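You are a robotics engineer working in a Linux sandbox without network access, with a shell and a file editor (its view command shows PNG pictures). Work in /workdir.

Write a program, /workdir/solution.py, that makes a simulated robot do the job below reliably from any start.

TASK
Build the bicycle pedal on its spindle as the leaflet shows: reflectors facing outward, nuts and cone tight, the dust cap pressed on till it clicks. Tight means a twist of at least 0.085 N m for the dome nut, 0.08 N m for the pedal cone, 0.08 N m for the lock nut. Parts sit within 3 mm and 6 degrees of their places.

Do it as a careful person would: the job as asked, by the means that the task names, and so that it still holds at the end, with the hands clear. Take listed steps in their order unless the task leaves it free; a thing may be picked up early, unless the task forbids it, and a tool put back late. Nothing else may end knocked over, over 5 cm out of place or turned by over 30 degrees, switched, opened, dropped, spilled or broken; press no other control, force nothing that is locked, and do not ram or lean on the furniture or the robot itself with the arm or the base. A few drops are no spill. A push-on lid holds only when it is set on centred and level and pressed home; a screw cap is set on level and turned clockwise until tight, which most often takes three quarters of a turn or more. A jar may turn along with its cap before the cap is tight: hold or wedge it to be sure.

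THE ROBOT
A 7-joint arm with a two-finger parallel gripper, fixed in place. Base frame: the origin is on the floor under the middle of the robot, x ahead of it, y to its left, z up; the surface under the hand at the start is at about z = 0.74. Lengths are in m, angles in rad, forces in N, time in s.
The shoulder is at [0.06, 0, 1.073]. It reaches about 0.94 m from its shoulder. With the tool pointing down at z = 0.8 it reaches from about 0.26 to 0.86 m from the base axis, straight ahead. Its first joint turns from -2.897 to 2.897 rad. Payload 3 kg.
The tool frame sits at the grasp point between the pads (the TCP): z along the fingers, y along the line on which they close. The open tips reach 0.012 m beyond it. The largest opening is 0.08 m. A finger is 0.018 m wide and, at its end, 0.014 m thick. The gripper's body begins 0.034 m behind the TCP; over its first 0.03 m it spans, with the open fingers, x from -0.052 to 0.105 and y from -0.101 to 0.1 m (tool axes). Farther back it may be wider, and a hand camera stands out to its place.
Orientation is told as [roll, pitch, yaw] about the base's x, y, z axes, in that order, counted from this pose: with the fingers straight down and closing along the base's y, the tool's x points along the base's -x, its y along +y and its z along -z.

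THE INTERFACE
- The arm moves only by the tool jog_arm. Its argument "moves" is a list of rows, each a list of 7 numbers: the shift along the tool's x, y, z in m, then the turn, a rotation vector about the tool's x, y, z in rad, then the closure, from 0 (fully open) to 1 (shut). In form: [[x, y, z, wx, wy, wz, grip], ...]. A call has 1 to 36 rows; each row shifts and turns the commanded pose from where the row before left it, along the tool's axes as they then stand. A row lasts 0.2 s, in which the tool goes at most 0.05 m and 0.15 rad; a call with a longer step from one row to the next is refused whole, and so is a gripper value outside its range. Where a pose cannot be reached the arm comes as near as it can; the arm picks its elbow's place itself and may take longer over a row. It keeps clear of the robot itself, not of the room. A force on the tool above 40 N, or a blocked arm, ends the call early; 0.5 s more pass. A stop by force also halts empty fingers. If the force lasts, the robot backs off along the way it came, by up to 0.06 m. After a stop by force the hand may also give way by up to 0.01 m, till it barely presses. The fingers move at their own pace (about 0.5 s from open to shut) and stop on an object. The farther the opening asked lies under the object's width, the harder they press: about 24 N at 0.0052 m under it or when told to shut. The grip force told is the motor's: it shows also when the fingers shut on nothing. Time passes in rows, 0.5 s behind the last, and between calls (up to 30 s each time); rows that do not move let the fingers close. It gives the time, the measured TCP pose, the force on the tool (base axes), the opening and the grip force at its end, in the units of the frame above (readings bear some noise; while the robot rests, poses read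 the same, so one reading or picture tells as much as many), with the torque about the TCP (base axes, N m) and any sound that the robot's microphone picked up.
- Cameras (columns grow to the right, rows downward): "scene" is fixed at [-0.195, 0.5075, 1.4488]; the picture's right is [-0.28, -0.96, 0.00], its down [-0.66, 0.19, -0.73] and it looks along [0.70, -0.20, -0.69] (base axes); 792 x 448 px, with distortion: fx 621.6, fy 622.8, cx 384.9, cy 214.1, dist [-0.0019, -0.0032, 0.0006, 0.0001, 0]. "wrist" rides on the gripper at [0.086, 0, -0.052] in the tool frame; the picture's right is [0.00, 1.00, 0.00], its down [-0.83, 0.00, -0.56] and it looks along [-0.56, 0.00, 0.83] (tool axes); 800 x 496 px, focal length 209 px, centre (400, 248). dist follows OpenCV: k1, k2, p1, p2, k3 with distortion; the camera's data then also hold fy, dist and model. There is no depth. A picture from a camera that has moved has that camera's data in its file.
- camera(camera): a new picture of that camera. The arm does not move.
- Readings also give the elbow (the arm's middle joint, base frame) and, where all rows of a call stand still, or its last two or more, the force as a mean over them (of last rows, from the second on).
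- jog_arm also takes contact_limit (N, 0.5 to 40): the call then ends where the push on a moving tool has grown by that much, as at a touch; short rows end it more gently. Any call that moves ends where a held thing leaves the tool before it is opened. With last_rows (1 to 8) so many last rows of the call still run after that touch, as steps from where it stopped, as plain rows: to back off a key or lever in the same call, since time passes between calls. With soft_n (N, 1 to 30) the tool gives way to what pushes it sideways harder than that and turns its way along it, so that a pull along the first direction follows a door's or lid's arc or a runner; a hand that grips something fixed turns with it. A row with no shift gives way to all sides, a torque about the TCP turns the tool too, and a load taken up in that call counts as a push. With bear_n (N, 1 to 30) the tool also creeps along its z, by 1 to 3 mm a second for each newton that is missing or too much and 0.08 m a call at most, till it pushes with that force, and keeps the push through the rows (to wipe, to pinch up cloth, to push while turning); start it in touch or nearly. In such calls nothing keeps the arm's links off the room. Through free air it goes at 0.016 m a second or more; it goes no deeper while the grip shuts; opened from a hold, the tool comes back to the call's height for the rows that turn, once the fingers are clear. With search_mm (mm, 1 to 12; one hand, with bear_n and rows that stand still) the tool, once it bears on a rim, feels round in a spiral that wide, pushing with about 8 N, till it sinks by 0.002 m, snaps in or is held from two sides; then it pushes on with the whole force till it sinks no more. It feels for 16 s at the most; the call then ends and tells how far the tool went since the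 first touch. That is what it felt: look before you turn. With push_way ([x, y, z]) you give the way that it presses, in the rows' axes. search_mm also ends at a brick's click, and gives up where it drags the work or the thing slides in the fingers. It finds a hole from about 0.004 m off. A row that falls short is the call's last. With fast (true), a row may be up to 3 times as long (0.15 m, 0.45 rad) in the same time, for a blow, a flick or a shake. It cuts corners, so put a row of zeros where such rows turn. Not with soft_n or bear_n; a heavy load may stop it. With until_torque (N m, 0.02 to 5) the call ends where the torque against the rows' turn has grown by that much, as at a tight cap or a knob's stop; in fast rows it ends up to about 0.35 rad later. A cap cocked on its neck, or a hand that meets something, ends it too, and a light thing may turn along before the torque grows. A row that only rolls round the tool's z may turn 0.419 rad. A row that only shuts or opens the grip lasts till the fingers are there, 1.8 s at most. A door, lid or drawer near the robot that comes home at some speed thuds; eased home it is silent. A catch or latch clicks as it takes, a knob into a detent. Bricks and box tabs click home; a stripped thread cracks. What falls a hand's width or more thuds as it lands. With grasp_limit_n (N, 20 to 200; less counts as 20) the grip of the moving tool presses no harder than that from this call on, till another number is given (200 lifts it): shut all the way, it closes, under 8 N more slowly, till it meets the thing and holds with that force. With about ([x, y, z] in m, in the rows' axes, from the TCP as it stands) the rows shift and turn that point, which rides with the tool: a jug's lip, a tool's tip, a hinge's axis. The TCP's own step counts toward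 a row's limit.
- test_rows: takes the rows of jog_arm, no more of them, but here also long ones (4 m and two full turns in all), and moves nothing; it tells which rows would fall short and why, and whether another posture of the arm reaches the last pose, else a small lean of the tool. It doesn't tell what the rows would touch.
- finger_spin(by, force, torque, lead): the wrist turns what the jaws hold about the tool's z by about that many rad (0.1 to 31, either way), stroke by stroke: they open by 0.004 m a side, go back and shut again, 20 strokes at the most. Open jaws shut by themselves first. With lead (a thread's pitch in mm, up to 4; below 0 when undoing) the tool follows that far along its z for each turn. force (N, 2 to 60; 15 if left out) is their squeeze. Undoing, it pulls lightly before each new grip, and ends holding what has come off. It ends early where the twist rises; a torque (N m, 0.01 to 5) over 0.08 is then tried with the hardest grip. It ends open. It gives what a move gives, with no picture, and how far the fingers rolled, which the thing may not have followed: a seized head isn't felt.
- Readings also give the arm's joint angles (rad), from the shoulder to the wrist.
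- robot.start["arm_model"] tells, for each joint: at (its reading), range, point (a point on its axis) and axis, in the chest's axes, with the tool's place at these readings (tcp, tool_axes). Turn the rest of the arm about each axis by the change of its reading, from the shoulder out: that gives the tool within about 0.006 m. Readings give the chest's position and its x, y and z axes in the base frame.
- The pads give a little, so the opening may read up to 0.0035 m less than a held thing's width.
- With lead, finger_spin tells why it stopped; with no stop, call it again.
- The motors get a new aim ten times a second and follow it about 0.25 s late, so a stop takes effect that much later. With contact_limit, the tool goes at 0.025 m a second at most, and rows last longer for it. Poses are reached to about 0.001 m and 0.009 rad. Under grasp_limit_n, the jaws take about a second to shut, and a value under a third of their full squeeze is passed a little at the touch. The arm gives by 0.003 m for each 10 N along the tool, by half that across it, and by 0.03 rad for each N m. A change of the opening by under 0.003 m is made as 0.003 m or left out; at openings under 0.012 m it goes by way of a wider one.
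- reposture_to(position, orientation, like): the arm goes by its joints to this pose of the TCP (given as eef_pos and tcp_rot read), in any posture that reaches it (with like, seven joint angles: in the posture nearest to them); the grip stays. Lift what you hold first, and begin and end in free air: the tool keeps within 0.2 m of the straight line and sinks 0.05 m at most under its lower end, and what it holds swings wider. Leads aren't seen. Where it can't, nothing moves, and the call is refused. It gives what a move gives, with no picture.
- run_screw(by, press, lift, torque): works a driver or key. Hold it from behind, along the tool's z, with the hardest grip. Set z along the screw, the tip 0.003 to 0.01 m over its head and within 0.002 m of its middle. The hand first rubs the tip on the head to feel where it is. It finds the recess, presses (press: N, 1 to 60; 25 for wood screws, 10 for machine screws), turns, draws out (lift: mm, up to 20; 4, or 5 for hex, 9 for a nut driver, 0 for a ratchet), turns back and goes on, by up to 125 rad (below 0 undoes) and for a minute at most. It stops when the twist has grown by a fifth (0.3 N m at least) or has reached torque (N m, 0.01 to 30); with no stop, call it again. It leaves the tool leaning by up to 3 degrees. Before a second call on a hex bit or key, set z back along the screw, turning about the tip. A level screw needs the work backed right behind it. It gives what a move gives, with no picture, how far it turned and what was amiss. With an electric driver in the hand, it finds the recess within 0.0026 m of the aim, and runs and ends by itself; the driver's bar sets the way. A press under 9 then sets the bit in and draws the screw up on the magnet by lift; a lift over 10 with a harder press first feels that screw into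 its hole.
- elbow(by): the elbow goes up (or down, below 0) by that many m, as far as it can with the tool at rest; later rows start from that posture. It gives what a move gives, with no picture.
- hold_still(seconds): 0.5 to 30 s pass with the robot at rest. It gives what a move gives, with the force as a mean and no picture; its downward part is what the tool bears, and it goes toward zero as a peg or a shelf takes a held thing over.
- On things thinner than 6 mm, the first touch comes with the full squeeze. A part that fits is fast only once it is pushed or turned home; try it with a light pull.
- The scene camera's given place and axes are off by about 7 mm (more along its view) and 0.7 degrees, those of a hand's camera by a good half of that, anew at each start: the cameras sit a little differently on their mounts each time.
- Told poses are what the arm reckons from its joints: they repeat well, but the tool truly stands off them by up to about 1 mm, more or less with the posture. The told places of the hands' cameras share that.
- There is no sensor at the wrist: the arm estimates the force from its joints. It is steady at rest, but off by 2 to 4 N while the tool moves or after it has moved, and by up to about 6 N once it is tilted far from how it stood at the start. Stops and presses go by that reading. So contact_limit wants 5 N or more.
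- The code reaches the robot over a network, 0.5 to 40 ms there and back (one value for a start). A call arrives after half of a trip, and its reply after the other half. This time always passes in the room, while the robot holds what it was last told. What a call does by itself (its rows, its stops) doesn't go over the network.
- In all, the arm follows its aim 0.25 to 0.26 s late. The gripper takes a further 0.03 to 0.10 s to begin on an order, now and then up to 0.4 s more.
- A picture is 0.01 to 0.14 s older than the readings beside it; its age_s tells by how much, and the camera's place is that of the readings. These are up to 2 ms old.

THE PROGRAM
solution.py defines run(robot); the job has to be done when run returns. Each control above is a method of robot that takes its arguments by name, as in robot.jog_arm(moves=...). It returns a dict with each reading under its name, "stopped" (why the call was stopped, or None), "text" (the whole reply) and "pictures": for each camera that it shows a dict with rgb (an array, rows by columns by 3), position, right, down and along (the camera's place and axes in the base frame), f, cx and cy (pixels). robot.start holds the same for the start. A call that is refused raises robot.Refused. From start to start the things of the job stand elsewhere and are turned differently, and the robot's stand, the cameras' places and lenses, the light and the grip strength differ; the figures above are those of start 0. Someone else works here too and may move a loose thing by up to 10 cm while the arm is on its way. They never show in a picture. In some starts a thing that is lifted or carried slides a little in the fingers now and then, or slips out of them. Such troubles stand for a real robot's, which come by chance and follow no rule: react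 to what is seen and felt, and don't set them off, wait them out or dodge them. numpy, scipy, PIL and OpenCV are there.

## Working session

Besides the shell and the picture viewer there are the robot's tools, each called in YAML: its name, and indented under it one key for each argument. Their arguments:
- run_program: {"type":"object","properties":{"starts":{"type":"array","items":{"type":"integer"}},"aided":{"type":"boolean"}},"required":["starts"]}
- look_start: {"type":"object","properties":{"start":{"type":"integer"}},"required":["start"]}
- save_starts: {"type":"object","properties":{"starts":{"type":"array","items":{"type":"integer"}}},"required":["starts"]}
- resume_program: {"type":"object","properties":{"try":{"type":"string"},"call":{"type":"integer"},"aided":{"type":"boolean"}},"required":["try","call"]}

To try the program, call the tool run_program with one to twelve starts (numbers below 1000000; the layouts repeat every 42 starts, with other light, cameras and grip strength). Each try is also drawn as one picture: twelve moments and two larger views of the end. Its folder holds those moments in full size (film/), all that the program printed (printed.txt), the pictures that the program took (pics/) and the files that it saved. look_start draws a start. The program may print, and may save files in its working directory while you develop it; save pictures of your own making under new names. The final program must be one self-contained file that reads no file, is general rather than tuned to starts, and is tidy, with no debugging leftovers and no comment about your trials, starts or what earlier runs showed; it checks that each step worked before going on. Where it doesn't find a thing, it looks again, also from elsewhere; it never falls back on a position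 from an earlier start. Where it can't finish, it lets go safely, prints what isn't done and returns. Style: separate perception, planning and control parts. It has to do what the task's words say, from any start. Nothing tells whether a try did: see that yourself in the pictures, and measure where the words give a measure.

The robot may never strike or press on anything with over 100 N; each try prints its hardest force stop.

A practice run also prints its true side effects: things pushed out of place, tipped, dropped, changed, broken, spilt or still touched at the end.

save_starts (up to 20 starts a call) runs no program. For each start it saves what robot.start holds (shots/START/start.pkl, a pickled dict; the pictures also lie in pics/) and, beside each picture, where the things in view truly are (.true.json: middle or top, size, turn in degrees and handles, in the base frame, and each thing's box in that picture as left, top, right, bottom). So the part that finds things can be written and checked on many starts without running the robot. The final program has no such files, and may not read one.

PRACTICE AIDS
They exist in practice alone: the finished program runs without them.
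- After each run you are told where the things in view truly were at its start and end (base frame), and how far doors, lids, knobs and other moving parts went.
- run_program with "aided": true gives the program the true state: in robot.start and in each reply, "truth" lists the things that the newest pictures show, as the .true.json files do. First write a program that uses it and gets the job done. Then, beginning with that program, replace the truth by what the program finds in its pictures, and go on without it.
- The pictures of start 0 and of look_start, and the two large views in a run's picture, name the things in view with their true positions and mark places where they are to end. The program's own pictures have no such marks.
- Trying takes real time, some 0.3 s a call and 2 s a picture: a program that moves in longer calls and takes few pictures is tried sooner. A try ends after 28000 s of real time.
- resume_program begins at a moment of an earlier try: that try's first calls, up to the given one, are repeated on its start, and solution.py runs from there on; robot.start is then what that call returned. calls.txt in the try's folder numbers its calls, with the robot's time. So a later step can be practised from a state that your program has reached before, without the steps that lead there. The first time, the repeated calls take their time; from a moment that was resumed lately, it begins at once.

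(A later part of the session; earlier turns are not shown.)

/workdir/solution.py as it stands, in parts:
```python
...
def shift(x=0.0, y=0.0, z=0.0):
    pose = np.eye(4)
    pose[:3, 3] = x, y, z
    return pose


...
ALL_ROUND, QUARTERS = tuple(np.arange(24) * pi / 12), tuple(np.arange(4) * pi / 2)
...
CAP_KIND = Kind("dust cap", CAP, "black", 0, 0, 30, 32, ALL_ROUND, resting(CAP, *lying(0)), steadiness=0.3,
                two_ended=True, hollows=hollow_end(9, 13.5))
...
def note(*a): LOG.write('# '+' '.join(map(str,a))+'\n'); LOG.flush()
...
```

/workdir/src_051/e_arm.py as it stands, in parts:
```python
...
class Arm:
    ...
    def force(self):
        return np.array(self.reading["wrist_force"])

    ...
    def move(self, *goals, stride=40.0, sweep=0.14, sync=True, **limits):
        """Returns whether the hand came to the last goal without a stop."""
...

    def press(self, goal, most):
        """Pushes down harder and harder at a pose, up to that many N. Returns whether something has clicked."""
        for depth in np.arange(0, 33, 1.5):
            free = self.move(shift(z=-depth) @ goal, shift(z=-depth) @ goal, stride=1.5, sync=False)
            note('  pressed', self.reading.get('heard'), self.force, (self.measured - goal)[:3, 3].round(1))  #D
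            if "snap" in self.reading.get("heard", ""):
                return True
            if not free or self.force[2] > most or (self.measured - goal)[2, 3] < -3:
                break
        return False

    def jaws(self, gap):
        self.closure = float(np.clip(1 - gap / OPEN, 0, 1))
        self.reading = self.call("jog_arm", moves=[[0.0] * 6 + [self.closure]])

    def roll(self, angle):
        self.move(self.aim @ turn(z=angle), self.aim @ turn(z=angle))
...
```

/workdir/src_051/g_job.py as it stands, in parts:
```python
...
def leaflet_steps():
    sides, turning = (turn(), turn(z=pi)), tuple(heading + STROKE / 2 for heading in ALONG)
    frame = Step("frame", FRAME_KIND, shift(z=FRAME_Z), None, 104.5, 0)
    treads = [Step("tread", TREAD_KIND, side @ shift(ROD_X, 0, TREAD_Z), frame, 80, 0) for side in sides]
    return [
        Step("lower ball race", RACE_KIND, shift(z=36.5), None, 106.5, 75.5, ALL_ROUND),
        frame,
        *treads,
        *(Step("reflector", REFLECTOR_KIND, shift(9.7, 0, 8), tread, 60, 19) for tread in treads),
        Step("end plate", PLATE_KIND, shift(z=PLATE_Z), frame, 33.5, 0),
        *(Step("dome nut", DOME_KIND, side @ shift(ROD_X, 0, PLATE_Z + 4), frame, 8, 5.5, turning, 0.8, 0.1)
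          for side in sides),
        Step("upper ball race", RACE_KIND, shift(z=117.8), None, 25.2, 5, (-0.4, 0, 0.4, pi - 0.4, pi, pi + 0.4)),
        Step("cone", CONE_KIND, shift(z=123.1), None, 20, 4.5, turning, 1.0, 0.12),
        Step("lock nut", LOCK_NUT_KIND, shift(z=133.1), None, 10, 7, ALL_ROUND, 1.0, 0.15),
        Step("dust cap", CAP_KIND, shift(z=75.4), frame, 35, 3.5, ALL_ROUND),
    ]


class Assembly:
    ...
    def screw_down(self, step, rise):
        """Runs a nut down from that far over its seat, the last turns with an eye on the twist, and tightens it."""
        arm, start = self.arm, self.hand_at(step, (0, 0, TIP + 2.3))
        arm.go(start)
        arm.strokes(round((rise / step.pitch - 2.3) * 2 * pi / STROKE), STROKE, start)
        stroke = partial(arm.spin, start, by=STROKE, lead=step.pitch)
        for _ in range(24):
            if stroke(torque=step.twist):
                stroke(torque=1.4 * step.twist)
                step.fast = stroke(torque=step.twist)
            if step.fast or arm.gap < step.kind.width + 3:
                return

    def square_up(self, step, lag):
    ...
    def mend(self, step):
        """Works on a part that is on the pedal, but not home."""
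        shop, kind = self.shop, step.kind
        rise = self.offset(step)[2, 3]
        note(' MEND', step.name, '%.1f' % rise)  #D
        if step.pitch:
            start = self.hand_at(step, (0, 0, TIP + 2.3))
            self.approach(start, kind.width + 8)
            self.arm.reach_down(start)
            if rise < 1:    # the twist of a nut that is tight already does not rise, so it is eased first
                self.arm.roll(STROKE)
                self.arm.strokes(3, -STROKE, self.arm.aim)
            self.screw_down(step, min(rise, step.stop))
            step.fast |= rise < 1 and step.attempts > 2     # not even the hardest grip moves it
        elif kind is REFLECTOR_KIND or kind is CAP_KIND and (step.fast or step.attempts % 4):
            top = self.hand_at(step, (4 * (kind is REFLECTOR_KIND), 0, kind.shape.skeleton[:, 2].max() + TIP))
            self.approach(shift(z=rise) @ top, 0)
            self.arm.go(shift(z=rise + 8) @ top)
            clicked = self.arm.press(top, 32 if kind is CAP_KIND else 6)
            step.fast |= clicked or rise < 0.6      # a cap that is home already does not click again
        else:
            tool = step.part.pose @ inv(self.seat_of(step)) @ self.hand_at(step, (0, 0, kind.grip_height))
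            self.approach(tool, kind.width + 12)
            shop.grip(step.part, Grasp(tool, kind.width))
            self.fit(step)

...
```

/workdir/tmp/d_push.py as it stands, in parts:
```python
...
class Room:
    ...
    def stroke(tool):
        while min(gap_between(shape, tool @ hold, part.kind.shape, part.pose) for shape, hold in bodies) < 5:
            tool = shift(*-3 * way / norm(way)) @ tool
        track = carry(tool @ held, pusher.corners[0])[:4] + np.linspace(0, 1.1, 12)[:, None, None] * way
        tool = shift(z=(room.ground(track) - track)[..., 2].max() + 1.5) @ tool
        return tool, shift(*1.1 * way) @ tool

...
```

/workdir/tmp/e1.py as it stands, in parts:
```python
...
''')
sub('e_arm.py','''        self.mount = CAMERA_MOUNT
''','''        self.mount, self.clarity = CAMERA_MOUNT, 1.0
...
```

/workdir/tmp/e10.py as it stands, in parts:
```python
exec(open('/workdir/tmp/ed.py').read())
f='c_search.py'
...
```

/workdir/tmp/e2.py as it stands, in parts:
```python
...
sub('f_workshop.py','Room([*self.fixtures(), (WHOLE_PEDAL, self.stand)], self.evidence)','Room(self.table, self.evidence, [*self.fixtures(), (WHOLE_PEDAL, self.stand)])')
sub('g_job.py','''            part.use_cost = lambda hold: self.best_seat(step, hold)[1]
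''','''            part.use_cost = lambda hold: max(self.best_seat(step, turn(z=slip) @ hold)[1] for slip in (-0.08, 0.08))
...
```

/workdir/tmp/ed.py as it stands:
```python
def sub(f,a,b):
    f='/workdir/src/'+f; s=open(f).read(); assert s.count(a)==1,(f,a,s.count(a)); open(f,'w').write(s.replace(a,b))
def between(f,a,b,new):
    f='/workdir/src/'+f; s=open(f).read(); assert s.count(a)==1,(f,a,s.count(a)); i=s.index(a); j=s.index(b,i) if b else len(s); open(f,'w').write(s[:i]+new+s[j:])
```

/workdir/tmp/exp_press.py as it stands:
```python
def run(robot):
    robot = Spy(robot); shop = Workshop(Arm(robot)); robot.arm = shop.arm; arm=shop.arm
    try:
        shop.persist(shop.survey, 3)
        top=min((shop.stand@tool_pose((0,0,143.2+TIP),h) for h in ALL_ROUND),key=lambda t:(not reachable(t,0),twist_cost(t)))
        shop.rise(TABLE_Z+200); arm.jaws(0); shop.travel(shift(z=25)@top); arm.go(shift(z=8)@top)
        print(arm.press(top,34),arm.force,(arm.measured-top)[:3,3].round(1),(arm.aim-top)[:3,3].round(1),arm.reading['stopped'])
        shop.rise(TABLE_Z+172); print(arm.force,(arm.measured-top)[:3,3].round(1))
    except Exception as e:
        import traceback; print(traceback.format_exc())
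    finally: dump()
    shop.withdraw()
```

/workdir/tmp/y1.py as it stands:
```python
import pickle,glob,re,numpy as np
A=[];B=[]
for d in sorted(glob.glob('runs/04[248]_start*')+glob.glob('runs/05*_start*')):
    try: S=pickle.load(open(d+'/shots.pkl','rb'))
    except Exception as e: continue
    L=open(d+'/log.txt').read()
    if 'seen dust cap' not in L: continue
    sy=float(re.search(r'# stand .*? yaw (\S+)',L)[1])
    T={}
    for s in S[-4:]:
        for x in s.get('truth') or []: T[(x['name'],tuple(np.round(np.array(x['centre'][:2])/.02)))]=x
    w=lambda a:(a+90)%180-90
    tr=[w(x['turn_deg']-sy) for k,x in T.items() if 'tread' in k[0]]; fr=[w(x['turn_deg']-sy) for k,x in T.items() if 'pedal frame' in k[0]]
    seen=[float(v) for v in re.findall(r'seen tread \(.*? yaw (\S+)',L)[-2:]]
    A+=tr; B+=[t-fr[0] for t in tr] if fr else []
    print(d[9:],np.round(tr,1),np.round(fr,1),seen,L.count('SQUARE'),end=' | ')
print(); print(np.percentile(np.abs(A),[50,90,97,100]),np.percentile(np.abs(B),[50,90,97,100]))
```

```bash
cd /workdir; sed -i "s/turn_deg/yaw/g" tmp/y1.py; python3 tmp/y1.py; python3 - <<'E'
exec(open('tmp/ed.py').read())
between('e_arm.py','    def press(self','    def jaws(self','''    def press(self, goal, most):
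        """Pushes straight down at a pose, harder and harder, up to that many N. Returns whether something clicks."""
        unloaded, aside = self.force, np.zeros(2)
        for depth in np.arange(0, 33, 1.5):
            tool = shift(*aside, -depth) @ goal
            free = self.move(tool, tool, stride=1.5, sync=False)
            note('  pressed', self.reading.get('heard'), self.force, (self.measured - goal)[:3, 3].round(1))  #D
            if "snap" in self.reading.get("heard", ""):
                return True
            if not free or self.force[2] > most or (self.measured - goal)[2, 3] < -3:
                break
            if self.force[2] > 10:      # the arm gives unevenly, which would make the push slant
                aside += 0.12 * (self.force - unloaded)[:2]
        return False

''')
sub('g_job.py','self.arm.press(top, 32 if kind is CAP_KIND else 6)','self.arm.press(top, 30 + 2 * step.attempts if kind is CAP_KIND else 6)')
sub('g_job.py','10, 7, ALL_ROUND, 1.0, 0.15)','10, 7, ALL_ROUND, 1.0, 0.12)')
sub('g_job.py','''        for _ in range(24):
            if stroke(torque=step.twist):
                stroke(torque=1.4 * step.twist)
                step.fast = stroke(torque=step.twist)
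            if step.fast or arm.gap < step.kind.width + 3:
                return
''','''        resisted = False
        for _ in range(24):
            if stroke(torque=step.twist):
                stroke(torque=1.4 * step.twist)
                resisted, step.fast = True, stroke(torque=step.twist)
            if step.fast or arm.gap < step.kind.width + 3:
                return
        step.fast = resisted    # the thread is used up by now, so the fingers have been slipping on a tight nut
''')
E
sh mk.sh; cat tmp/exp_press.py >> solution.py; sed -i 's/arm.press(top,34)/arm.press(top,36)/' solution.py
```

```text
start84 [-3. -1.] [-1.] [0.3, -0.3] 1 | start87 [-3. -3.] [-1.] [-0.3, -2.0] 2 | start90 [2.9 0.9] [0.9] [0.4, 0.5] 6 | start91 [ 1.1 -1.9 -1.9] [-0.9] [2.1, -2.0] 0 | start92 [2.1 2.1 2.1] [2.1] [0.4, -0.4] 4 | start98 [-5. -2. -4.] [-1.] [0.6, -2.4] 1 | start99 [0. 1.] [-1.] [2.1, 0.9] 4 | start1031 [-1.1  0.9] [0.9] [-0.7, -0.4] 2 | start1035 [1. 5.] [1.] [-0.4, 2.0] 2 | start1047 [-3. -3.] [-1.] [-0.8, -1.8] 4 | start1048 [-0.1  1.9] [0.9] [2.2, -1.4] 2 | start1049 [1.9 1.9] [0.9] [0.7, -0.9] 6 | start1050 [3. 1.] [1.] [0.1, 0.3] 8 | start1051 [ 1. -2.] [-1.] [-1.0, 0.7] 3 | start1052 [1. 2.] [1.] [1.2, -0.9] 3 | start1053 [3. 1.] [1.] [1.3, -1.6] 1 | start1054 [-0.9  0.1] [-0.9] [0.8, 0.5] 1 | start1055 [ 0.1  4.1 -0.9] [1.1] [-2.1, 1.7] 8 | start1056 [-0.9  3.1] [1.1] [2.0, -2.1] 4 | start1057 [2. 0.] [1.] [1.1, -0.8] 2 | start1058 [-0.1  0.9 -0.1] [1.9] [0.2, -2.4] 4 | start1060 [-0.9 -1.9] [-0.9] [1.5, -0.4] 1 | start1061 [3. 4.] [1.] [1.4, 0.7] 2 | start1062 [ 1.1 -1.9] [-0.9] [2.5, -2.0] 4 | start1064 [-1.9  0.1] [-0.9] [1.9, -1.3] 1 | start1065 [-1.  0.] [0.] [0.6, -0.8] 0 | start1066 [ 2.1 -0.9] [1.1] [2.0, -1.4] 1 | start1067 [ 0. -2.] [-1.] [1.0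, -1.9] 3 | start1068 [1.1 0.1] [1.1] [1.8, -0.8] 5 | start1069 [ 0.1 -2.9] [-1.9] [1.7, -1.9] 2 | start1070 [ 0.9 -1.1] [0.9] [0.8, -1.3] 0 | start1071 [1. 1. 0.] [1.] [-0.9, -0.1] 4 | start1072 [-1. -1.] [1.] [-2.0, -2.6] 2 | start1073 [-2.1 -1.1] [-1.1] [1.0, -0.4] 2 | start1074 [-5. -4.] [-2.] [-2.1, -2.8] 10 | start1075 [4. 0.] [1.] [2.3, -2.0] 2 | start1076 [ 1. -2.] [0.] [0.6, -2.5] 3 | start1077 [ 0.9 -2.1] [-0.1] [2.3, -1.4] 3 | start1078 [2.1 1.1] [-1.9  0.1] [1.1, -0.2] 7 | start1079 [-1.  3.] [0.] [2.7, -1.9] 1 | 
[1.1   3.05  4.505 5.   ] [1.   3.   3.45 4.  ]
```

run_program:
  starts: [1056]
  aided: true

```text
start 1056: the program ran to its end; ended at 87 s after 45 calls; force stops 0; side effects: none; picture: runs/052_start1056/film.png
truly, at the start (base frame, m): pedal ball race middle [0.496, -0.523, 0.762], turned -135.0 degrees; pedal ball race middle [0.546, -0.563, 0.762], turned -135.0 degrees; pedal frame middle [0.829, -0.21, 0.782], turned 61.0 degrees; rubber tread middle [0.742, -0.314, 0.774], turned -110.0 degrees; pedal reflector middle [0.631, -0.478, 0.779], turned 45.0 degrees; rubber tread middle [0.708, -0.181, 0.774], turned -21.0 degrees; pedal reflector middle [0.595, -0.513, 0.779], turned -135.0 degrees; end plate middle [0.56, -0.457, 0.764], turned -135.0 degrees; dome nut middle [0.358, -0.532, 0.747], turned -114.0 degrees; dome nut middle [0.478, -0.341, 0.747], turned 38.0 degrees; pedal cone middle [0.597, -0.325, 0.745], turned 111.0 degrees; lock nut middle [0.452, -0.568, 0.744], turned -75.0 degrees; dust cap middle [0.562, -0.172, 0.757], turned 36.0 degrees
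truly, at the end (base frame, m): pedal ball race middle [0.496, -0.523, 0.762], turned -135.0 degrees; pedal ball race middle [0.546, -0.563, 0.762], turned -135.0 degrees; pedal frame middle [0.829, -0.21, 0.782], turned 61.0 degrees; rubber tread middle [0.742, -0.314, 0.774], turned -110.0 degrees; pedal reflector middle [0.631, -0.478, 0.779], turned 45.0 degrees; rubber tread middle [0.708, -0.181, 0.774], turned -21.0 degrees; pedal reflector middle [0.595, -0.513, 0.779], turned -135.0 degrees; end plate middle [0.56, -0.457, 0.764], turned -135.0 degrees; dome nut middle [0.358, -0.532, 0.747], turned -114.0 degrees; dome nut middle [0.478, -0.341, 0.747], turned 38.0 degrees; pedal cone middle [0.597, -0.325, 0.745], turned 111.0 degrees; lock nut middle [0.452, -0.568, 0.744], turned -75.0 degrees; dust cap middle [0.562, -0.172, 0.757], turned 36.0 degrees; pedal parts board middle [0.56, -0.499, 0.753], turned -135.0 degrees; pedal leaflet middle [0.902, -0.512, 0.873], turned -140.0 degrees
False [-3.4  0.6 38.5] [ 0.1  0.3 -1.5] [ -4.7   2.  -25.5] None
[-1.1 -0.2 -1.1] [-4.8  1.7 16.8]
```

```bash
cd /workdir; ls; cat mkfinal.sh; cat mk.sh; wc -l src/*.py; cat src/e_arm.py
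```

```text
__pycache__
body.py
dev.py
exp8.py
explib.py
geo.py
lg.sh
log.txt
mk.sh
mkfinal.sh
mont.py
pics
runs
shots
solution.py
src
src_032
src_033
src_034
src_035
src_036
src_037
src_042
src_043
src_045
src_046
src_048
src_050
src_051
src_tmp
start0
sv.py
tmp
vw.py
cat src/*.py | grep -v '#D$' > solution.py
python3 - <<'P'
import ast,re,builtins
s=open('/workdir/solution.py').read(); t=ast.parse(s)
used={n.id for n in ast.walk(t) if isinstance(n,ast.Name) and isinstance(n.ctx,ast.Load)}|{n.attr for n in ast.walk(t) if isinstance(n,ast.Attribute) and isinstance(n.ctx,ast.Load)}
defs={n.name for n in ast.walk(t) if isinstance(n,(ast.FunctionDef,ast.ClassDef))}|{n.id for n in ast.walk(t) if isinstance(n,ast.Name) and isinstance(n.ctx,ast.Store)}|{(a.asname or a.name) for n in ast.walk(t) if isinstance(n,(ast.Import,ast.ImportFrom)) for a in n.names}
args={a.arg for n in ast.walk(t) if isinstance(n,ast.arguments) for a in n.args+n.kwonlyargs+[x for x in (n.vararg,n.kwarg) if x]}|{n.name for n in ast.walk(t) if isinstance(n,ast.ExceptHandler)}
print('unused',sorted(defs-used)); print('undefined',sorted({n.id for n in ast.walk(t) if isinstance(n,ast.Name) and isinstance(n.ctx,ast.Load)}-defs-args-set(dir(builtins))))
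L=s.split('\n'); print(len(L),'lines; long:',[(i+1,len(l)) for i,l in enumerate(L) if len(l)>120])
P
cat src/*.py dev.py > solution.py
   355 src/a_geometry.py
   100 src/a_kit.py
   181 src/b_fitting.py
   519 src/c_search.py
   456 src/d_planning.py
   177 src/e_arm.py
   450 src/f_workshop.py
   363 src/g_job.py
  2601 total


# ======================================================================================
# Control
# ======================================================================================

class Unfinished(Exception):
    """The job cannot be finished."""


class Setback(Exception):
    """A step went wrong in a way that another attempt may mend."""


class NoGrasp(Setback):
    """The hand cannot get at a part in the way that is needed."""


class Dropped(Setback):
    def __str__(self):
        return "the part has left the fingers"


class Arm:
    """Moves the hand to poses in the base frame, keeping track of the pose last commanded."""

    def __init__(self, robot):
        self.robot, self.reading = robot, robot.start
        self.mount, self.clarity = CAMERA_MOUNT, 1.0
        self.closure = float(np.clip(1 - self.gap / OPEN, 0, 1)) if self.reading["grasp_force"] < 5 else 1.0
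        self.offset = np.zeros(3)
        self.aim = self.measured

    @property
    def gap(self):
        return 1000 * self.reading["finger_gap"]

    @property
    def force(self):
        return np.array(self.reading["wrist_force"])

    @property
    def measured(self):
        """The tool's pose by the last reading, shifted into the frame in which the hand camera is told."""
        axes = Rotation.from_euler("xyz", self.reading["tcp_rot"]).as_matrix() @ POINTING_DOWN[:3, :3]
        return make_pose(axes, 1000 * np.array(self.reading["eef_pos"]) + self.offset)

    def call(self, control, **arguments):
        try:
            return getattr(self.robot, control)(**arguments)
        except self.robot.Refused as refusal:
            raise Setback(f"the robot refused a call: {refusal}") from refusal

    def look(self):
        view = View(self.call("camera", camera="wrist")["pictures"]["wrist"], self.mount, self.gap, self.clarity)
        change = 0.8 * (view.tool - self.measured)[:3, 3]
        self.offset = self.offset + change
        self.aim = shift(*change) @ self.aim
        return view

    def rows_to(self, goals, stride, sweep):
        """Rows that lead straight from goal to goal, and the commanded pose after each."""
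        rows, poses = [], [self.aim]
        for goal in goals:
            start = poses[-1]
            count = path_length(start, goal, stride, sweep)
            for share in np.arange(1, count + 1) / count:
                step = inv(poses[-1]) @ between(start, goal, share)
                slide, swing = step[:3, 3].round(1), rotvec(step).round(3)
                rows.append([*map(float, slide / 1000), *map(float, swing), self.closure])
                poses.append(poses[-1] @ shift(*slide) @ turn(*swing))
        return rows, poses

    def can_reach(self, *goals):
        rows = self.rows_to(goals, 200, 0.6)[0]
        with suppress(Setback):
            return "every row is in reach" in self.call("test_rows", moves=rows[:36])["text"]
        return False

    def raise_elbow(self):
        """The elbow drifts aside as the arm works, while the plans count on its being up."""
        way = wrist_of(self.aim) - SHOULDER
        aside = (1000 * np.array(self.reading["elbow"]) - SHOULDER) @ [-way[1], way[0], 0] / norm(way[:2])
        if abs(aside) > 60:
            self.reading = self.call("elbow", by=0.2)
            note('  elbow %.0f -> %.0f' % (aside, (1000 * np.array(self.reading["elbow"]) - SHOULDER) @ [-way[1], way[0], 0] / norm(way[:2])), (self.measured - self.aim)[:3, 3].round(1))  #D

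    def move(self, *goals, stride=40.0, sweep=0.14, sync=True, **limits):
        """Returns whether the hand came to the last goal without a stop."""
        rows, poses = self.rows_to(goals, stride, sweep)
        for first in range(0, len(rows), 36):
            self.reading = self.call("jog_arm", moves=rows[first:first + 36], **limits)
            stop = self.reading["stopped"]
            if stop:
                self.aim = self.stop_pose(poses[first:first + 37]) if "row's line" in stop else self.measured
                if "left the tool" in stop:
                    raise Dropped
                return False
        self.aim = poses[-1]
        slack = (self.measured - self.aim)[:3, 3]
        self.aim = shift(*(0.3 * slack * (sync and norm(slack) < 1.5))) @ self.aim
        return True

    def stop_pose(self, poses):
        """After a touch, the commanded pose is that point of the rows' path which lies nearest to the tool."""
        measured, options = self.measured, []
        for start, end in zip(poses, poses[1:]):
            way, rest = (np.r_[step[:3, 3], 100 * rotvec(step)] for step in (inv(start) @ end, inv(start) @ measured))
            share = np.clip(way @ rest / max(way @ way, 1e-9), 0, 1)
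            options.append((norm(rest - share * way), between(start, end, share)))
        miss, pose = min(options, key=lambda option: option[0])
        return pose if miss < 3 else measured

    def go(self, *goals, **options):
        """Moves through free air, and makes sure of having arrived."""
        for _ in range(3):
            if not self.move(*goals, goals[-1], **options):
                raise Setback(f"the arm was stopped: {self.reading['stopped']}")
            miss = inv(self.aim) @ self.measured
            if norm(miss[:3, 3]) < 1.6 and norm(rotvec(miss)) < 0.013:
                return
            self.aim, goals = self.measured, goals[-1:]
        if norm(miss[:3, 3]) > 4:
            raise Setback("the arm does not reach its goal")

    def reach_down(self, goal):
        """Lowers the open hand round a part, gently."""
        for _ in range(2):
            if self.move(goal, goal, goal, stride=4, contact_limit=9):
                break
        if norm((self.measured - goal)[:3, 3]) > 2.5:
            raise Setback("the hand does not come down to the part")

    def press(self, goal, most):
        """Pushes straight down at a pose, harder and harder, up to that many N. Returns whether something clicks."""
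        unloaded, aside = self.force, np.zeros(2)
        for depth in np.arange(0, 33, 1.5):
            tool = shift(*aside, -depth) @ goal
            free = self.move(tool, tool, stride=1.5, sync=False)
            note('  pressed', self.reading.get('heard'), self.force, (self.measured - goal)[:3, 3].round(1))  #D
            if "snap" in self.reading.get("heard", ""):
                return True
            if not free or self.force[2] > most or (self.measured - goal)[2, 3] < -3:
                break
            if self.force[2] > 10:      # the arm gives unevenly, which would make the push slant
                aside += 0.12 * (self.force - unloaded)[:2]
        return False

    def jaws(self, gap):
        self.closure = float(np.clip(1 - gap / OPEN, 0, 1))
        self.reading = self.call("jog_arm", moves=[[0.0] * 6 + [self.closure]])

    def roll(self, angle):
        self.move(self.aim @ turn(z=angle), self.aim @ turn(z=angle))

    def strokes(self, count, angle, start):
        """Turns a nut clockwise stroke by stroke, beginning and ending with open jaws at the pose start."""
        def rows(roll, closure):
            return [[0.0] * 6 + [closure]] + [[0.0] * 5 + [roll / 3, closure]] * 3 + [[0.0] * 6 + [closure]]

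        for first in range(0, count, 3):
            stroke = rows(angle, 1.0) + rows(-angle, self.closure)
            self.reading = self.call("jog_arm", moves=stroke * min(3, count - first))
            if "thud" in self.reading.get("heard", ""):
                raise Setback("something has fallen")
            if self.reading["stopped"]:
                self.aim = self.measured
                self.jaws(OPEN * (1 - self.closure))
            self.go(start)

    def spin(self, start, **how):
        """A stroke of the robot's own nut turning, which ends with open jaws. Returns whether the twist was reached."""
        self.go(start)
        self.reading = self.call("finger_spin", **how)
        self.aim, self.closure = self.measured, float(np.clip(1 - self.gap / OPEN, 0, 1))
        note('  spin', how['torque'], self.reading['text'][self.reading['text'].find('fingers rolled'):][:64].replace('\n', ' '))  #D
        return "twist at the wrist rose" in self.reading["text"]
```

```bash
cd /workdir; cat src/g_job.py
```

```text
# ======================================================================================
# The leaflet's steps
# ======================================================================================

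STROKE = pi / 3
ALONG = (0, pi)
FRAME_Z, TREAD_Z, PLATE_Z = 38.5, 3.1, 71.0


@dataclass(eq=False)
class Step:
    name: str
    kind: Kind
    seat: np.ndarray        # where the part belongs, counted from its carrier
    carrier: "Step"         # the step whose part takes it; None for the stand
    entry: float            # how far over its seat the part first meets the spindle, a rod or the slot
    stop: float             # how far over its seat it is let go, or meets its thread
    headings: tuple = ()    # for a part that is round or a nut: those of the hand that keep clear of the rest
    pitch: float = 0.0      # of its thread
    twist: float = 0.0      # N m to which it is tightened
    part: Part = None
    attempts: int = 0
    fast: bool = False      # the nut has been tightened, or the cap pressed home


def leaflet_steps():
    sides, turning = (turn(), turn(z=pi)), tuple(heading + STROKE / 2 for heading in ALONG)
    frame = Step("frame", FRAME_KIND, shift(z=FRAME_Z), None, 104.5, 0)
    treads = [Step("tread", TREAD_KIND, side @ shift(ROD_X, 0, TREAD_Z), frame, 80, 0) for side in sides]
    return [
        Step("lower ball race", RACE_KIND, shift(z=36.5), None, 106.5, 75.5, ALL_ROUND),
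        frame,
        *treads,
        *(Step("reflector", REFLECTOR_KIND, shift(9.7, 0, 8), tread, 60, 19) for tread in treads),
        Step("end plate", PLATE_KIND, shift(z=PLATE_Z), frame, 33.5, 0),
        *(Step("dome nut", DOME_KIND, side @ shift(ROD_X, 0, PLATE_Z + 4), frame, 8, 5.5, turning, 0.8, 0.1)
          for side in sides),
        Step("upper ball race", RACE_KIND, shift(z=117.8), None, 25.2, 5, (-0.4, 0, 0.4, pi - 0.4, pi, pi + 0.4)),
        Step("cone", CONE_KIND, shift(z=123.1), None, 20, 4.5, turning, 1.0, 0.12),
        Step("lock nut", LOCK_NUT_KIND, shift(z=133.1), None, 10, 7, ALL_ROUND, 1.0, 0.12),
        Step("dust cap", CAP_KIND, shift(z=75.4), frame, 35, 3.5, ALL_ROUND),
    ]


class Assembly:
    """Builds the pedal."""

    def __init__(self, shop):
        self.shop, self.arm = shop, shop.arm
        self.to_do, self.done = leaflet_steps(), []

    @property
    def frame(self):
        return next(part for part in self.shop.parts if part.kind is FRAME_KIND)

    @property
    def treads(self):
        return [step for step in self.done if step.kind is TREAD_KIND]

    def seat_of(self, step):
        return (self.shop.stand if step.carrier is None else step.carrier.part.pose) @ step.seat

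    def best_seat(self, step, hold):
        """Of a part's equivalent poses in its seat, the one that suits the arm best with this hold; and its cost."""
        seat, options = self.seat_of(step), []
        if step.headings:
            spins = np.array(step.headings) - heading_of(inv(hold))
        else:
            spins = np.arange(0, 2 * pi - 0.01, step.kind.period)
        for spin in spins:
            tool = seat @ turn(z=spin) @ inv(hold)
            tools = [tool, tool @ turn(z=STROKE)] if step.pitch else [tool]
            if all(reachable(tool, 0) for tool in tools):
                options.append((max(map(twist_cost, tools)), seat @ turn(z=spin)))
        return min(options, key=lambda option: option[0], default=(np.inf, None))[::-1]

    # ---- Checking ----

    def inspect(self, count=2):
        """Views of the pedal from that many sides. The frame has some play, and what it carries goes with it."""
        shop, tools = self.shop, []
        hang = max([0] + [highest(shape, hold) for shape, hold in shop.load()])
        for heading in np.arange(12) * pi / 6:
            tool = drawn_in(shop.stand @ tool_pose((0, 0, max(172, 160 + hang)), heading) @ shift(x=-15))
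            if reachable(tool) and heading % pi > 0.1 and (count > 2 or heading % (pi / 2) > 0.1):
                tools.append(tool)
        tools.sort(key=twist_of)
        now = twist_of(self.arm.aim)
        spans = [tools[first:first + 3 * count - 2:3] for first in range(len(tools))]
        spans = [span for span in spans if len(span) == max(map(len, spans))]
        chosen = min((way for span in spans for way in (span, span[::-1])), key=lambda way: abs(twist_of(way[0]) - now))
        views = [shop.look_from(tool) for tool in chosen]
        for top in [step for step in self.done if step.kind in (FRAME_KIND, PLATE_KIND)][-1:]:
            over = top.seat if top.carrier else np.eye(4)
            pose = fit_pose(top.kind.shape, self.frame.pose @ over, views, FRAME_PLAY, FINE, shop.screens(top.part))
            self.carry_along(self.frame, pose @ inv(over))
            note(' frame', ps(inv(self.shop.stand) @ self.frame.pose))  #D
        for step in self.treads:
            self.measure(step, views)
        return views

    def carry_along(self, part, pose):
        """Gives a part on the pedal a new pose, and those that it carries with it."""
        for step in self.done:
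            if step.carrier and step.carrier.part is part:
                self.carry_along(step.part, pose @ inv(part.pose) @ step.part.pose)
        part.pose = pose

    def measure(self, step, views):
        """Takes the pose of a part on the pedal anew. Returns whether it is seen there."""
        part, seat = step.part, self.seat_of(step)
        pose, score = fit_seated(part.kind, seat, views, self.shop.screens(part))
        note(' seen', step.name, ps(inv(seat) @ pose), '%.2f' % score)  #D
        if score > SEATED:
            self.carry_along(part, pose)
        return score > SEATED

    def offset(self, step):
        return inv(self.seat_of(step)) @ step.part.pose

    def review(self, step):
        """Looks at the pedal. Returns whether the step's part is on it; if it should be but is not, it is lost."""
        shop, part = self.shop, step.part
        views = self.inspect(3 if step.kind in (FRAME_KIND, TREAD_KIND) else 2)
        if shop.held is part or norm((part.pose - shop.stand)[:2, 3]) > 50:
            return False
        part.lost = not (self.measure(step, views) or self.measure(step, self.inspect(4)))
        return not part.lost

    def is_home(self, step):
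        """Pictures tell heights only roughly, so a part that stays where it is when worked on is given more leeway."""
        offset = self.offset(step)
        if (step.pitch or step.kind is CAP_KIND) and not step.fast:
            return False
        return norm(offset[:3, 3]) < min(1.1 + 0.5 * step.attempts, 2.8) and tilt_of(offset) < 0.07

    def askew(self, step):
        return abs(yaw_of(self.offset(step)))

    # ---- Fitting ----

    def line_up(self, goal):
        """Brings the held part to a pose, always by the same short way so that the joints' play repeats."""
        arm, hold = self.arm, self.shop.hold
        tool = goal @ inv(hold)
        run_in = carry(turn(z=bearing_of(goal[:3, 3])), [0, 2, 4])
        for _ in range(4):
            arm.move(shift(*run_in) @ tool, tool, tool, sync=False)
            miss = (goal - arm.measured @ hold)[:2, 3]
            if norm(miss) < 0.2:
                break
            tool = shift(*miss) @ tool
        note('  line', miss.round(2))  #D
        return tool

    def lower(self, tool, seat, step):
        """Lowers the held part till its stop or till it sticks, slowly where it may; returns how far over its seat."""
        left = (self.arm.measured @ self.shop.hold - seat)[2, 3]
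        while True:
            levels = [left]
            while levels[-1] > step.stop - 1:
                delicate = levels[-1] > step.entry - 5 or levels[-1] < step.stop + 9
                levels.append(levels[-1] - (1.2 if delicate else 3.5))
            self.arm.move(*(shift(z=level) @ tool for level in (*levels[1:-1], step.stop - 1)), contact_limit=7)
            before, left = left, (self.arm.measured @ self.shop.hold - seat)[2, 3]
            note('  lowered to', (self.arm.measured @ self.shop.hold - seat)[:3, 3].round(2), self.arm.force, bool(self.arm.reading['stopped']))  #D
            if left < step.stop + 1.2 or before - left < 1.2:
                return left

    def insert(self, step):
        """Threads the held part on as far as its stop; where it sticks, it is lifted a little and tried aside."""
        shop = self.shop
        seat, left = self.best_seat(step, shop.hold)[0], step.entry
        if seat is None:
            shop.put_down()
            raise Setback(f"the {step.name} cannot be fitted as it was held")
        shop.travel(shift(z=step.entry + 10) @ seat @ inv(shop.hold))
        shop.check_hold()
        tag(step.name + ' hover')  #D
        for hop in hops(step.kind):
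            rise = left + 1.5
            tool = shift(z=-rise) @ self.line_up(shift(z=rise) @ seat @ hop)
            if self.lower(tool, seat, step) > step.stop + 1.2:
                shop.check_hold()
            left = (self.arm.measured @ shop.hold - seat)[2, 3]
            if left < step.stop + 1.2:
                return
        raise Setback(f"the {step.name} sticks {left:.0f} mm over its seat")

    def feel_for_thread(self, step):
        """A nut that is upside down, which may not show, slides past the thread when it is pushed on."""
        arm, shop = self.arm, self.shop
        start = arm.aim
        arm.move(shift(z=2 - step.stop) @ start, shift(z=1 - step.stop) @ start, stride=1.2, contact_limit=7)
        note('  felt', (arm.measured @ shop.hold - self.seat_of(step))[:3, 3].round(1), arm.force)  #D
        if (arm.measured @ shop.hold - self.seat_of(step))[2, 3] < 0.4 * step.stop:
            shop.hold, step.part.pose = overturned(step.kind, shop.hold), overturned(step.kind, step.part.pose)
            raise Setback(f"the {step.name} is upside down")
        arm.move(start, sync=False)

    def fit(self, step):
        """Puts the held part on the pedal and lets go of it; a nut is screwed down, and the cap pressed on."""
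        step.fast = False
        self.insert(step)
        if step.kind is CAP_KIND:
            step.fast = self.arm.press(shift(z=-step.stop) @ self.arm.aim, 28)
        if step.kind in (CONE_KIND, LOCK_NUT_KIND):
            self.feel_for_thread(step)
        if step.pitch:
            self.arm.roll(STROKE)
        self.shop.release(8)
        if step.pitch:
            self.screw_down(step, step.stop)

    def hand_at(self, step, place):
        """A pose of the hand, fingers down, with the TCP at a place that is counted from the step's seat."""
        for grip in (tool_pose(place, heading) for heading in ALONG):
            seat = self.best_seat(step, inv(grip))[0]
            if seat is not None:
                return seat @ grip
        raise Setback(f"the hand cannot get at the {step.name}")

    def approach(self, tool, gap):
        """Lowers the hand, opened that wide, to a pose on the pedal."""
        self.shop.rise(TABLE_Z + 172)
        self.arm.jaws(gap)
        self.shop.travel(shift(z=max(20, TABLE_Z + 172 - tool[2, 3])) @ tool)

    def screw_down(self, step, rise):
        """Runs a nut down from that far over its seat, the last turns with an eye on the twist, and tightens it."""
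        arm, start = self.arm, self.hand_at(step, (0, 0, TIP + 2.3))
        arm.go(start)
        arm.strokes(round((rise / step.pitch - 2.3) * 2 * pi / STROKE), STROKE, start)
        stroke = partial(arm.spin, start, by=STROKE, lead=step.pitch)
        resisted = False
        for _ in range(24):
            if stroke(torque=step.twist):
                stroke(torque=1.4 * step.twist)
                resisted, step.fast = True, stroke(torque=step.twist)
            if step.fast or arm.gap < step.kind.width + 3:
                return
        step.fast = resisted    # the thread is used up by now, so the fingers have been slipping on a tight nut

    def square_up(self, step, lag):
        """Takes a tread by its outer end and turns it into line, and beyond that by the angle by which it lags.

        The frame goes along first, as far as its pegs let it.
        """
        error = yaw_of(self.offset(step))
        play = wrap(yaw_of(self.frame.pose) - yaw_of(self.shop.stand), pi) + np.sign(error) * 0.04
        goal = self.frame.pose @ turn(z=-play) @ step.seat @ turn(z=-np.sign(error) * lag)
        grip = min((tool_pose((16, 0, 61.5), heading) for heading in ALONG),
                   key=lambda grip: (not reachable(goal @ grip, 0), twist_cost(goal @ grip)))
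        start = self.seat_of(step) @ turn(z=error) @ grip
        self.approach(start, 44)
        self.arm.reach_down(start)
        self.arm.jaws(0)
        self.arm.move(goal @ grip, goal @ grip, sweep=0.03, sync=False)
        self.arm.jaws(36)

    def mend(self, step):
        """Works on a part that is on the pedal, but not home."""
        shop, kind = self.shop, step.kind
        rise = self.offset(step)[2, 3]
        note(' MEND', step.name, '%.1f' % rise)  #D
        if step.pitch:
            start = self.hand_at(step, (0, 0, TIP + 2.3))
            self.approach(start, kind.width + 8)
            self.arm.reach_down(start)
            if rise < 1:    # the twist of a nut that is tight already does not rise, so it is eased first
                self.arm.roll(STROKE)
                self.arm.strokes(3, -STROKE, self.arm.aim)
            self.screw_down(step, min(rise, step.stop))
            step.fast |= rise < 1 and step.attempts > 2     # not even the hardest grip moves it
        elif kind is REFLECTOR_KIND or kind is CAP_KIND and (step.fast or step.attempts % 4):
            top = self.hand_at(step, (4 * (kind is REFLECTOR_KIND), 0, kind.shape.skeleton[:, 2].max() + TIP))
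            self.approach(shift(z=rise) @ top, 0)
            self.arm.go(shift(z=rise + 8) @ top)
            clicked = self.arm.press(top, 30 + 2 * step.attempts if kind is CAP_KIND else 6)
            step.fast |= clicked or rise < 0.6      # a cap that is home already does not click again
        else:
            tool = step.part.pose @ inv(self.seat_of(step)) @ self.hand_at(step, (0, 0, kind.grip_height))
            self.approach(tool, kind.width + 12)
            shop.grip(step.part, Grasp(tool, kind.width))
            self.fit(step)

    def attempt(self, step):
        """Takes a step up from whatever state the last attempt has left, and checks the outcome."""
        shop = self.shop
        step.attempts += 1
        on_pedal = step.attempts > 1 and self.review(step)
        if not (on_pedal and self.is_home(step)):
            if on_pedal:
                self.mend(step)
            else:
                shop.fetch(step.part)
                self.fit(step)
            shop.rise(TABLE_Z + 172)
            if not (self.review(step) and self.is_home(step)):
                raise Setback(f"the {step.name} is not in its place")

    def straighten(self, last_chance):
        """The treads can turn on their rods while the other parts are fitted. The cap will be in the way of them."""
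        count, tolerance, lag = (4, 0.04, 0.03) if last_chance else (2, 0.17, 0.0)
        if last_chance:
            self.inspect(count)
        for _ in range(8):
            worst = max(self.treads, key=self.askew, default=None)
            if worst is None or self.askew(worst) < tolerance:
                return
            note(' SQUARE %.1f lag %.1f' % (np.degrees(self.askew(worst)), np.degrees(lag)))  #D
            side = np.sign(yaw_of(self.offset(worst)))
            self.square_up(worst, lag)
            self.inspect(count)
            lag = np.clip(lag + side * yaw_of(self.offset(worst)), 0, 0.2)

    def choose_part(self, step):
        """Of the parts that are left for a step, the nearest of those that can be taken as they rest."""
        def trouble(part):
            return part.lost, not any(fitting_grasps(part, self.shop.room(part))), norm(part.pose[:2, 3])

        parts = [part for part in self.shop.parts if part.kind is step.kind and not part.fitted]
        for part in parts:
            part.use_cost = lambda hold: max(self.best_seat(step, turn(z=slip) @ hold)[1] for slip in (-0.08, 0.08))
        return min(parts, key=trouble)

    def build(self):
        shop = self.shop
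        while self.to_do:
            step = self.to_do[0]
            note('STEP', step.name)  #D
            shop.persist(partial(self.straighten, step.kind is CAP_KIND))
            step.part = self.choose_part(step)
            inject(self, step)  #D
            shop.persist(partial(self.attempt, step))
            step.part.fitted = True
            self.done.append(self.to_do.pop(0))

    def faults(self):
        return ([f"the {step.name} is not fitted" for step in self.to_do]
                + [f"a tread stands {np.degrees(self.askew(step)):.0f} degrees askew"
                   for step in self.treads if self.askew(step) > np.radians(6)])


def run(robot):
    robot = Spy(robot)  #D
    shop = Workshop(Arm(robot))
    robot.arm = shop.arm  #D
    assembly = Assembly(shop)
    try:
        shop.persist(shop.survey, 3)
        shop.clear_the_way()
        assembly.build()
    except Exception as reason:     # whatever has gone wrong, the hand still has to let go safely
        print(f"Stopped: {reason}.")
        import traceback; note('EXC', traceback.format_exc())  #D
    finally:  #D
        dump()  #D
    shop.withdraw()
    faults = assembly.faults()
    print(f"Not done: {'; '.join(faults)}." if faults else "The pedal is built.")
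```

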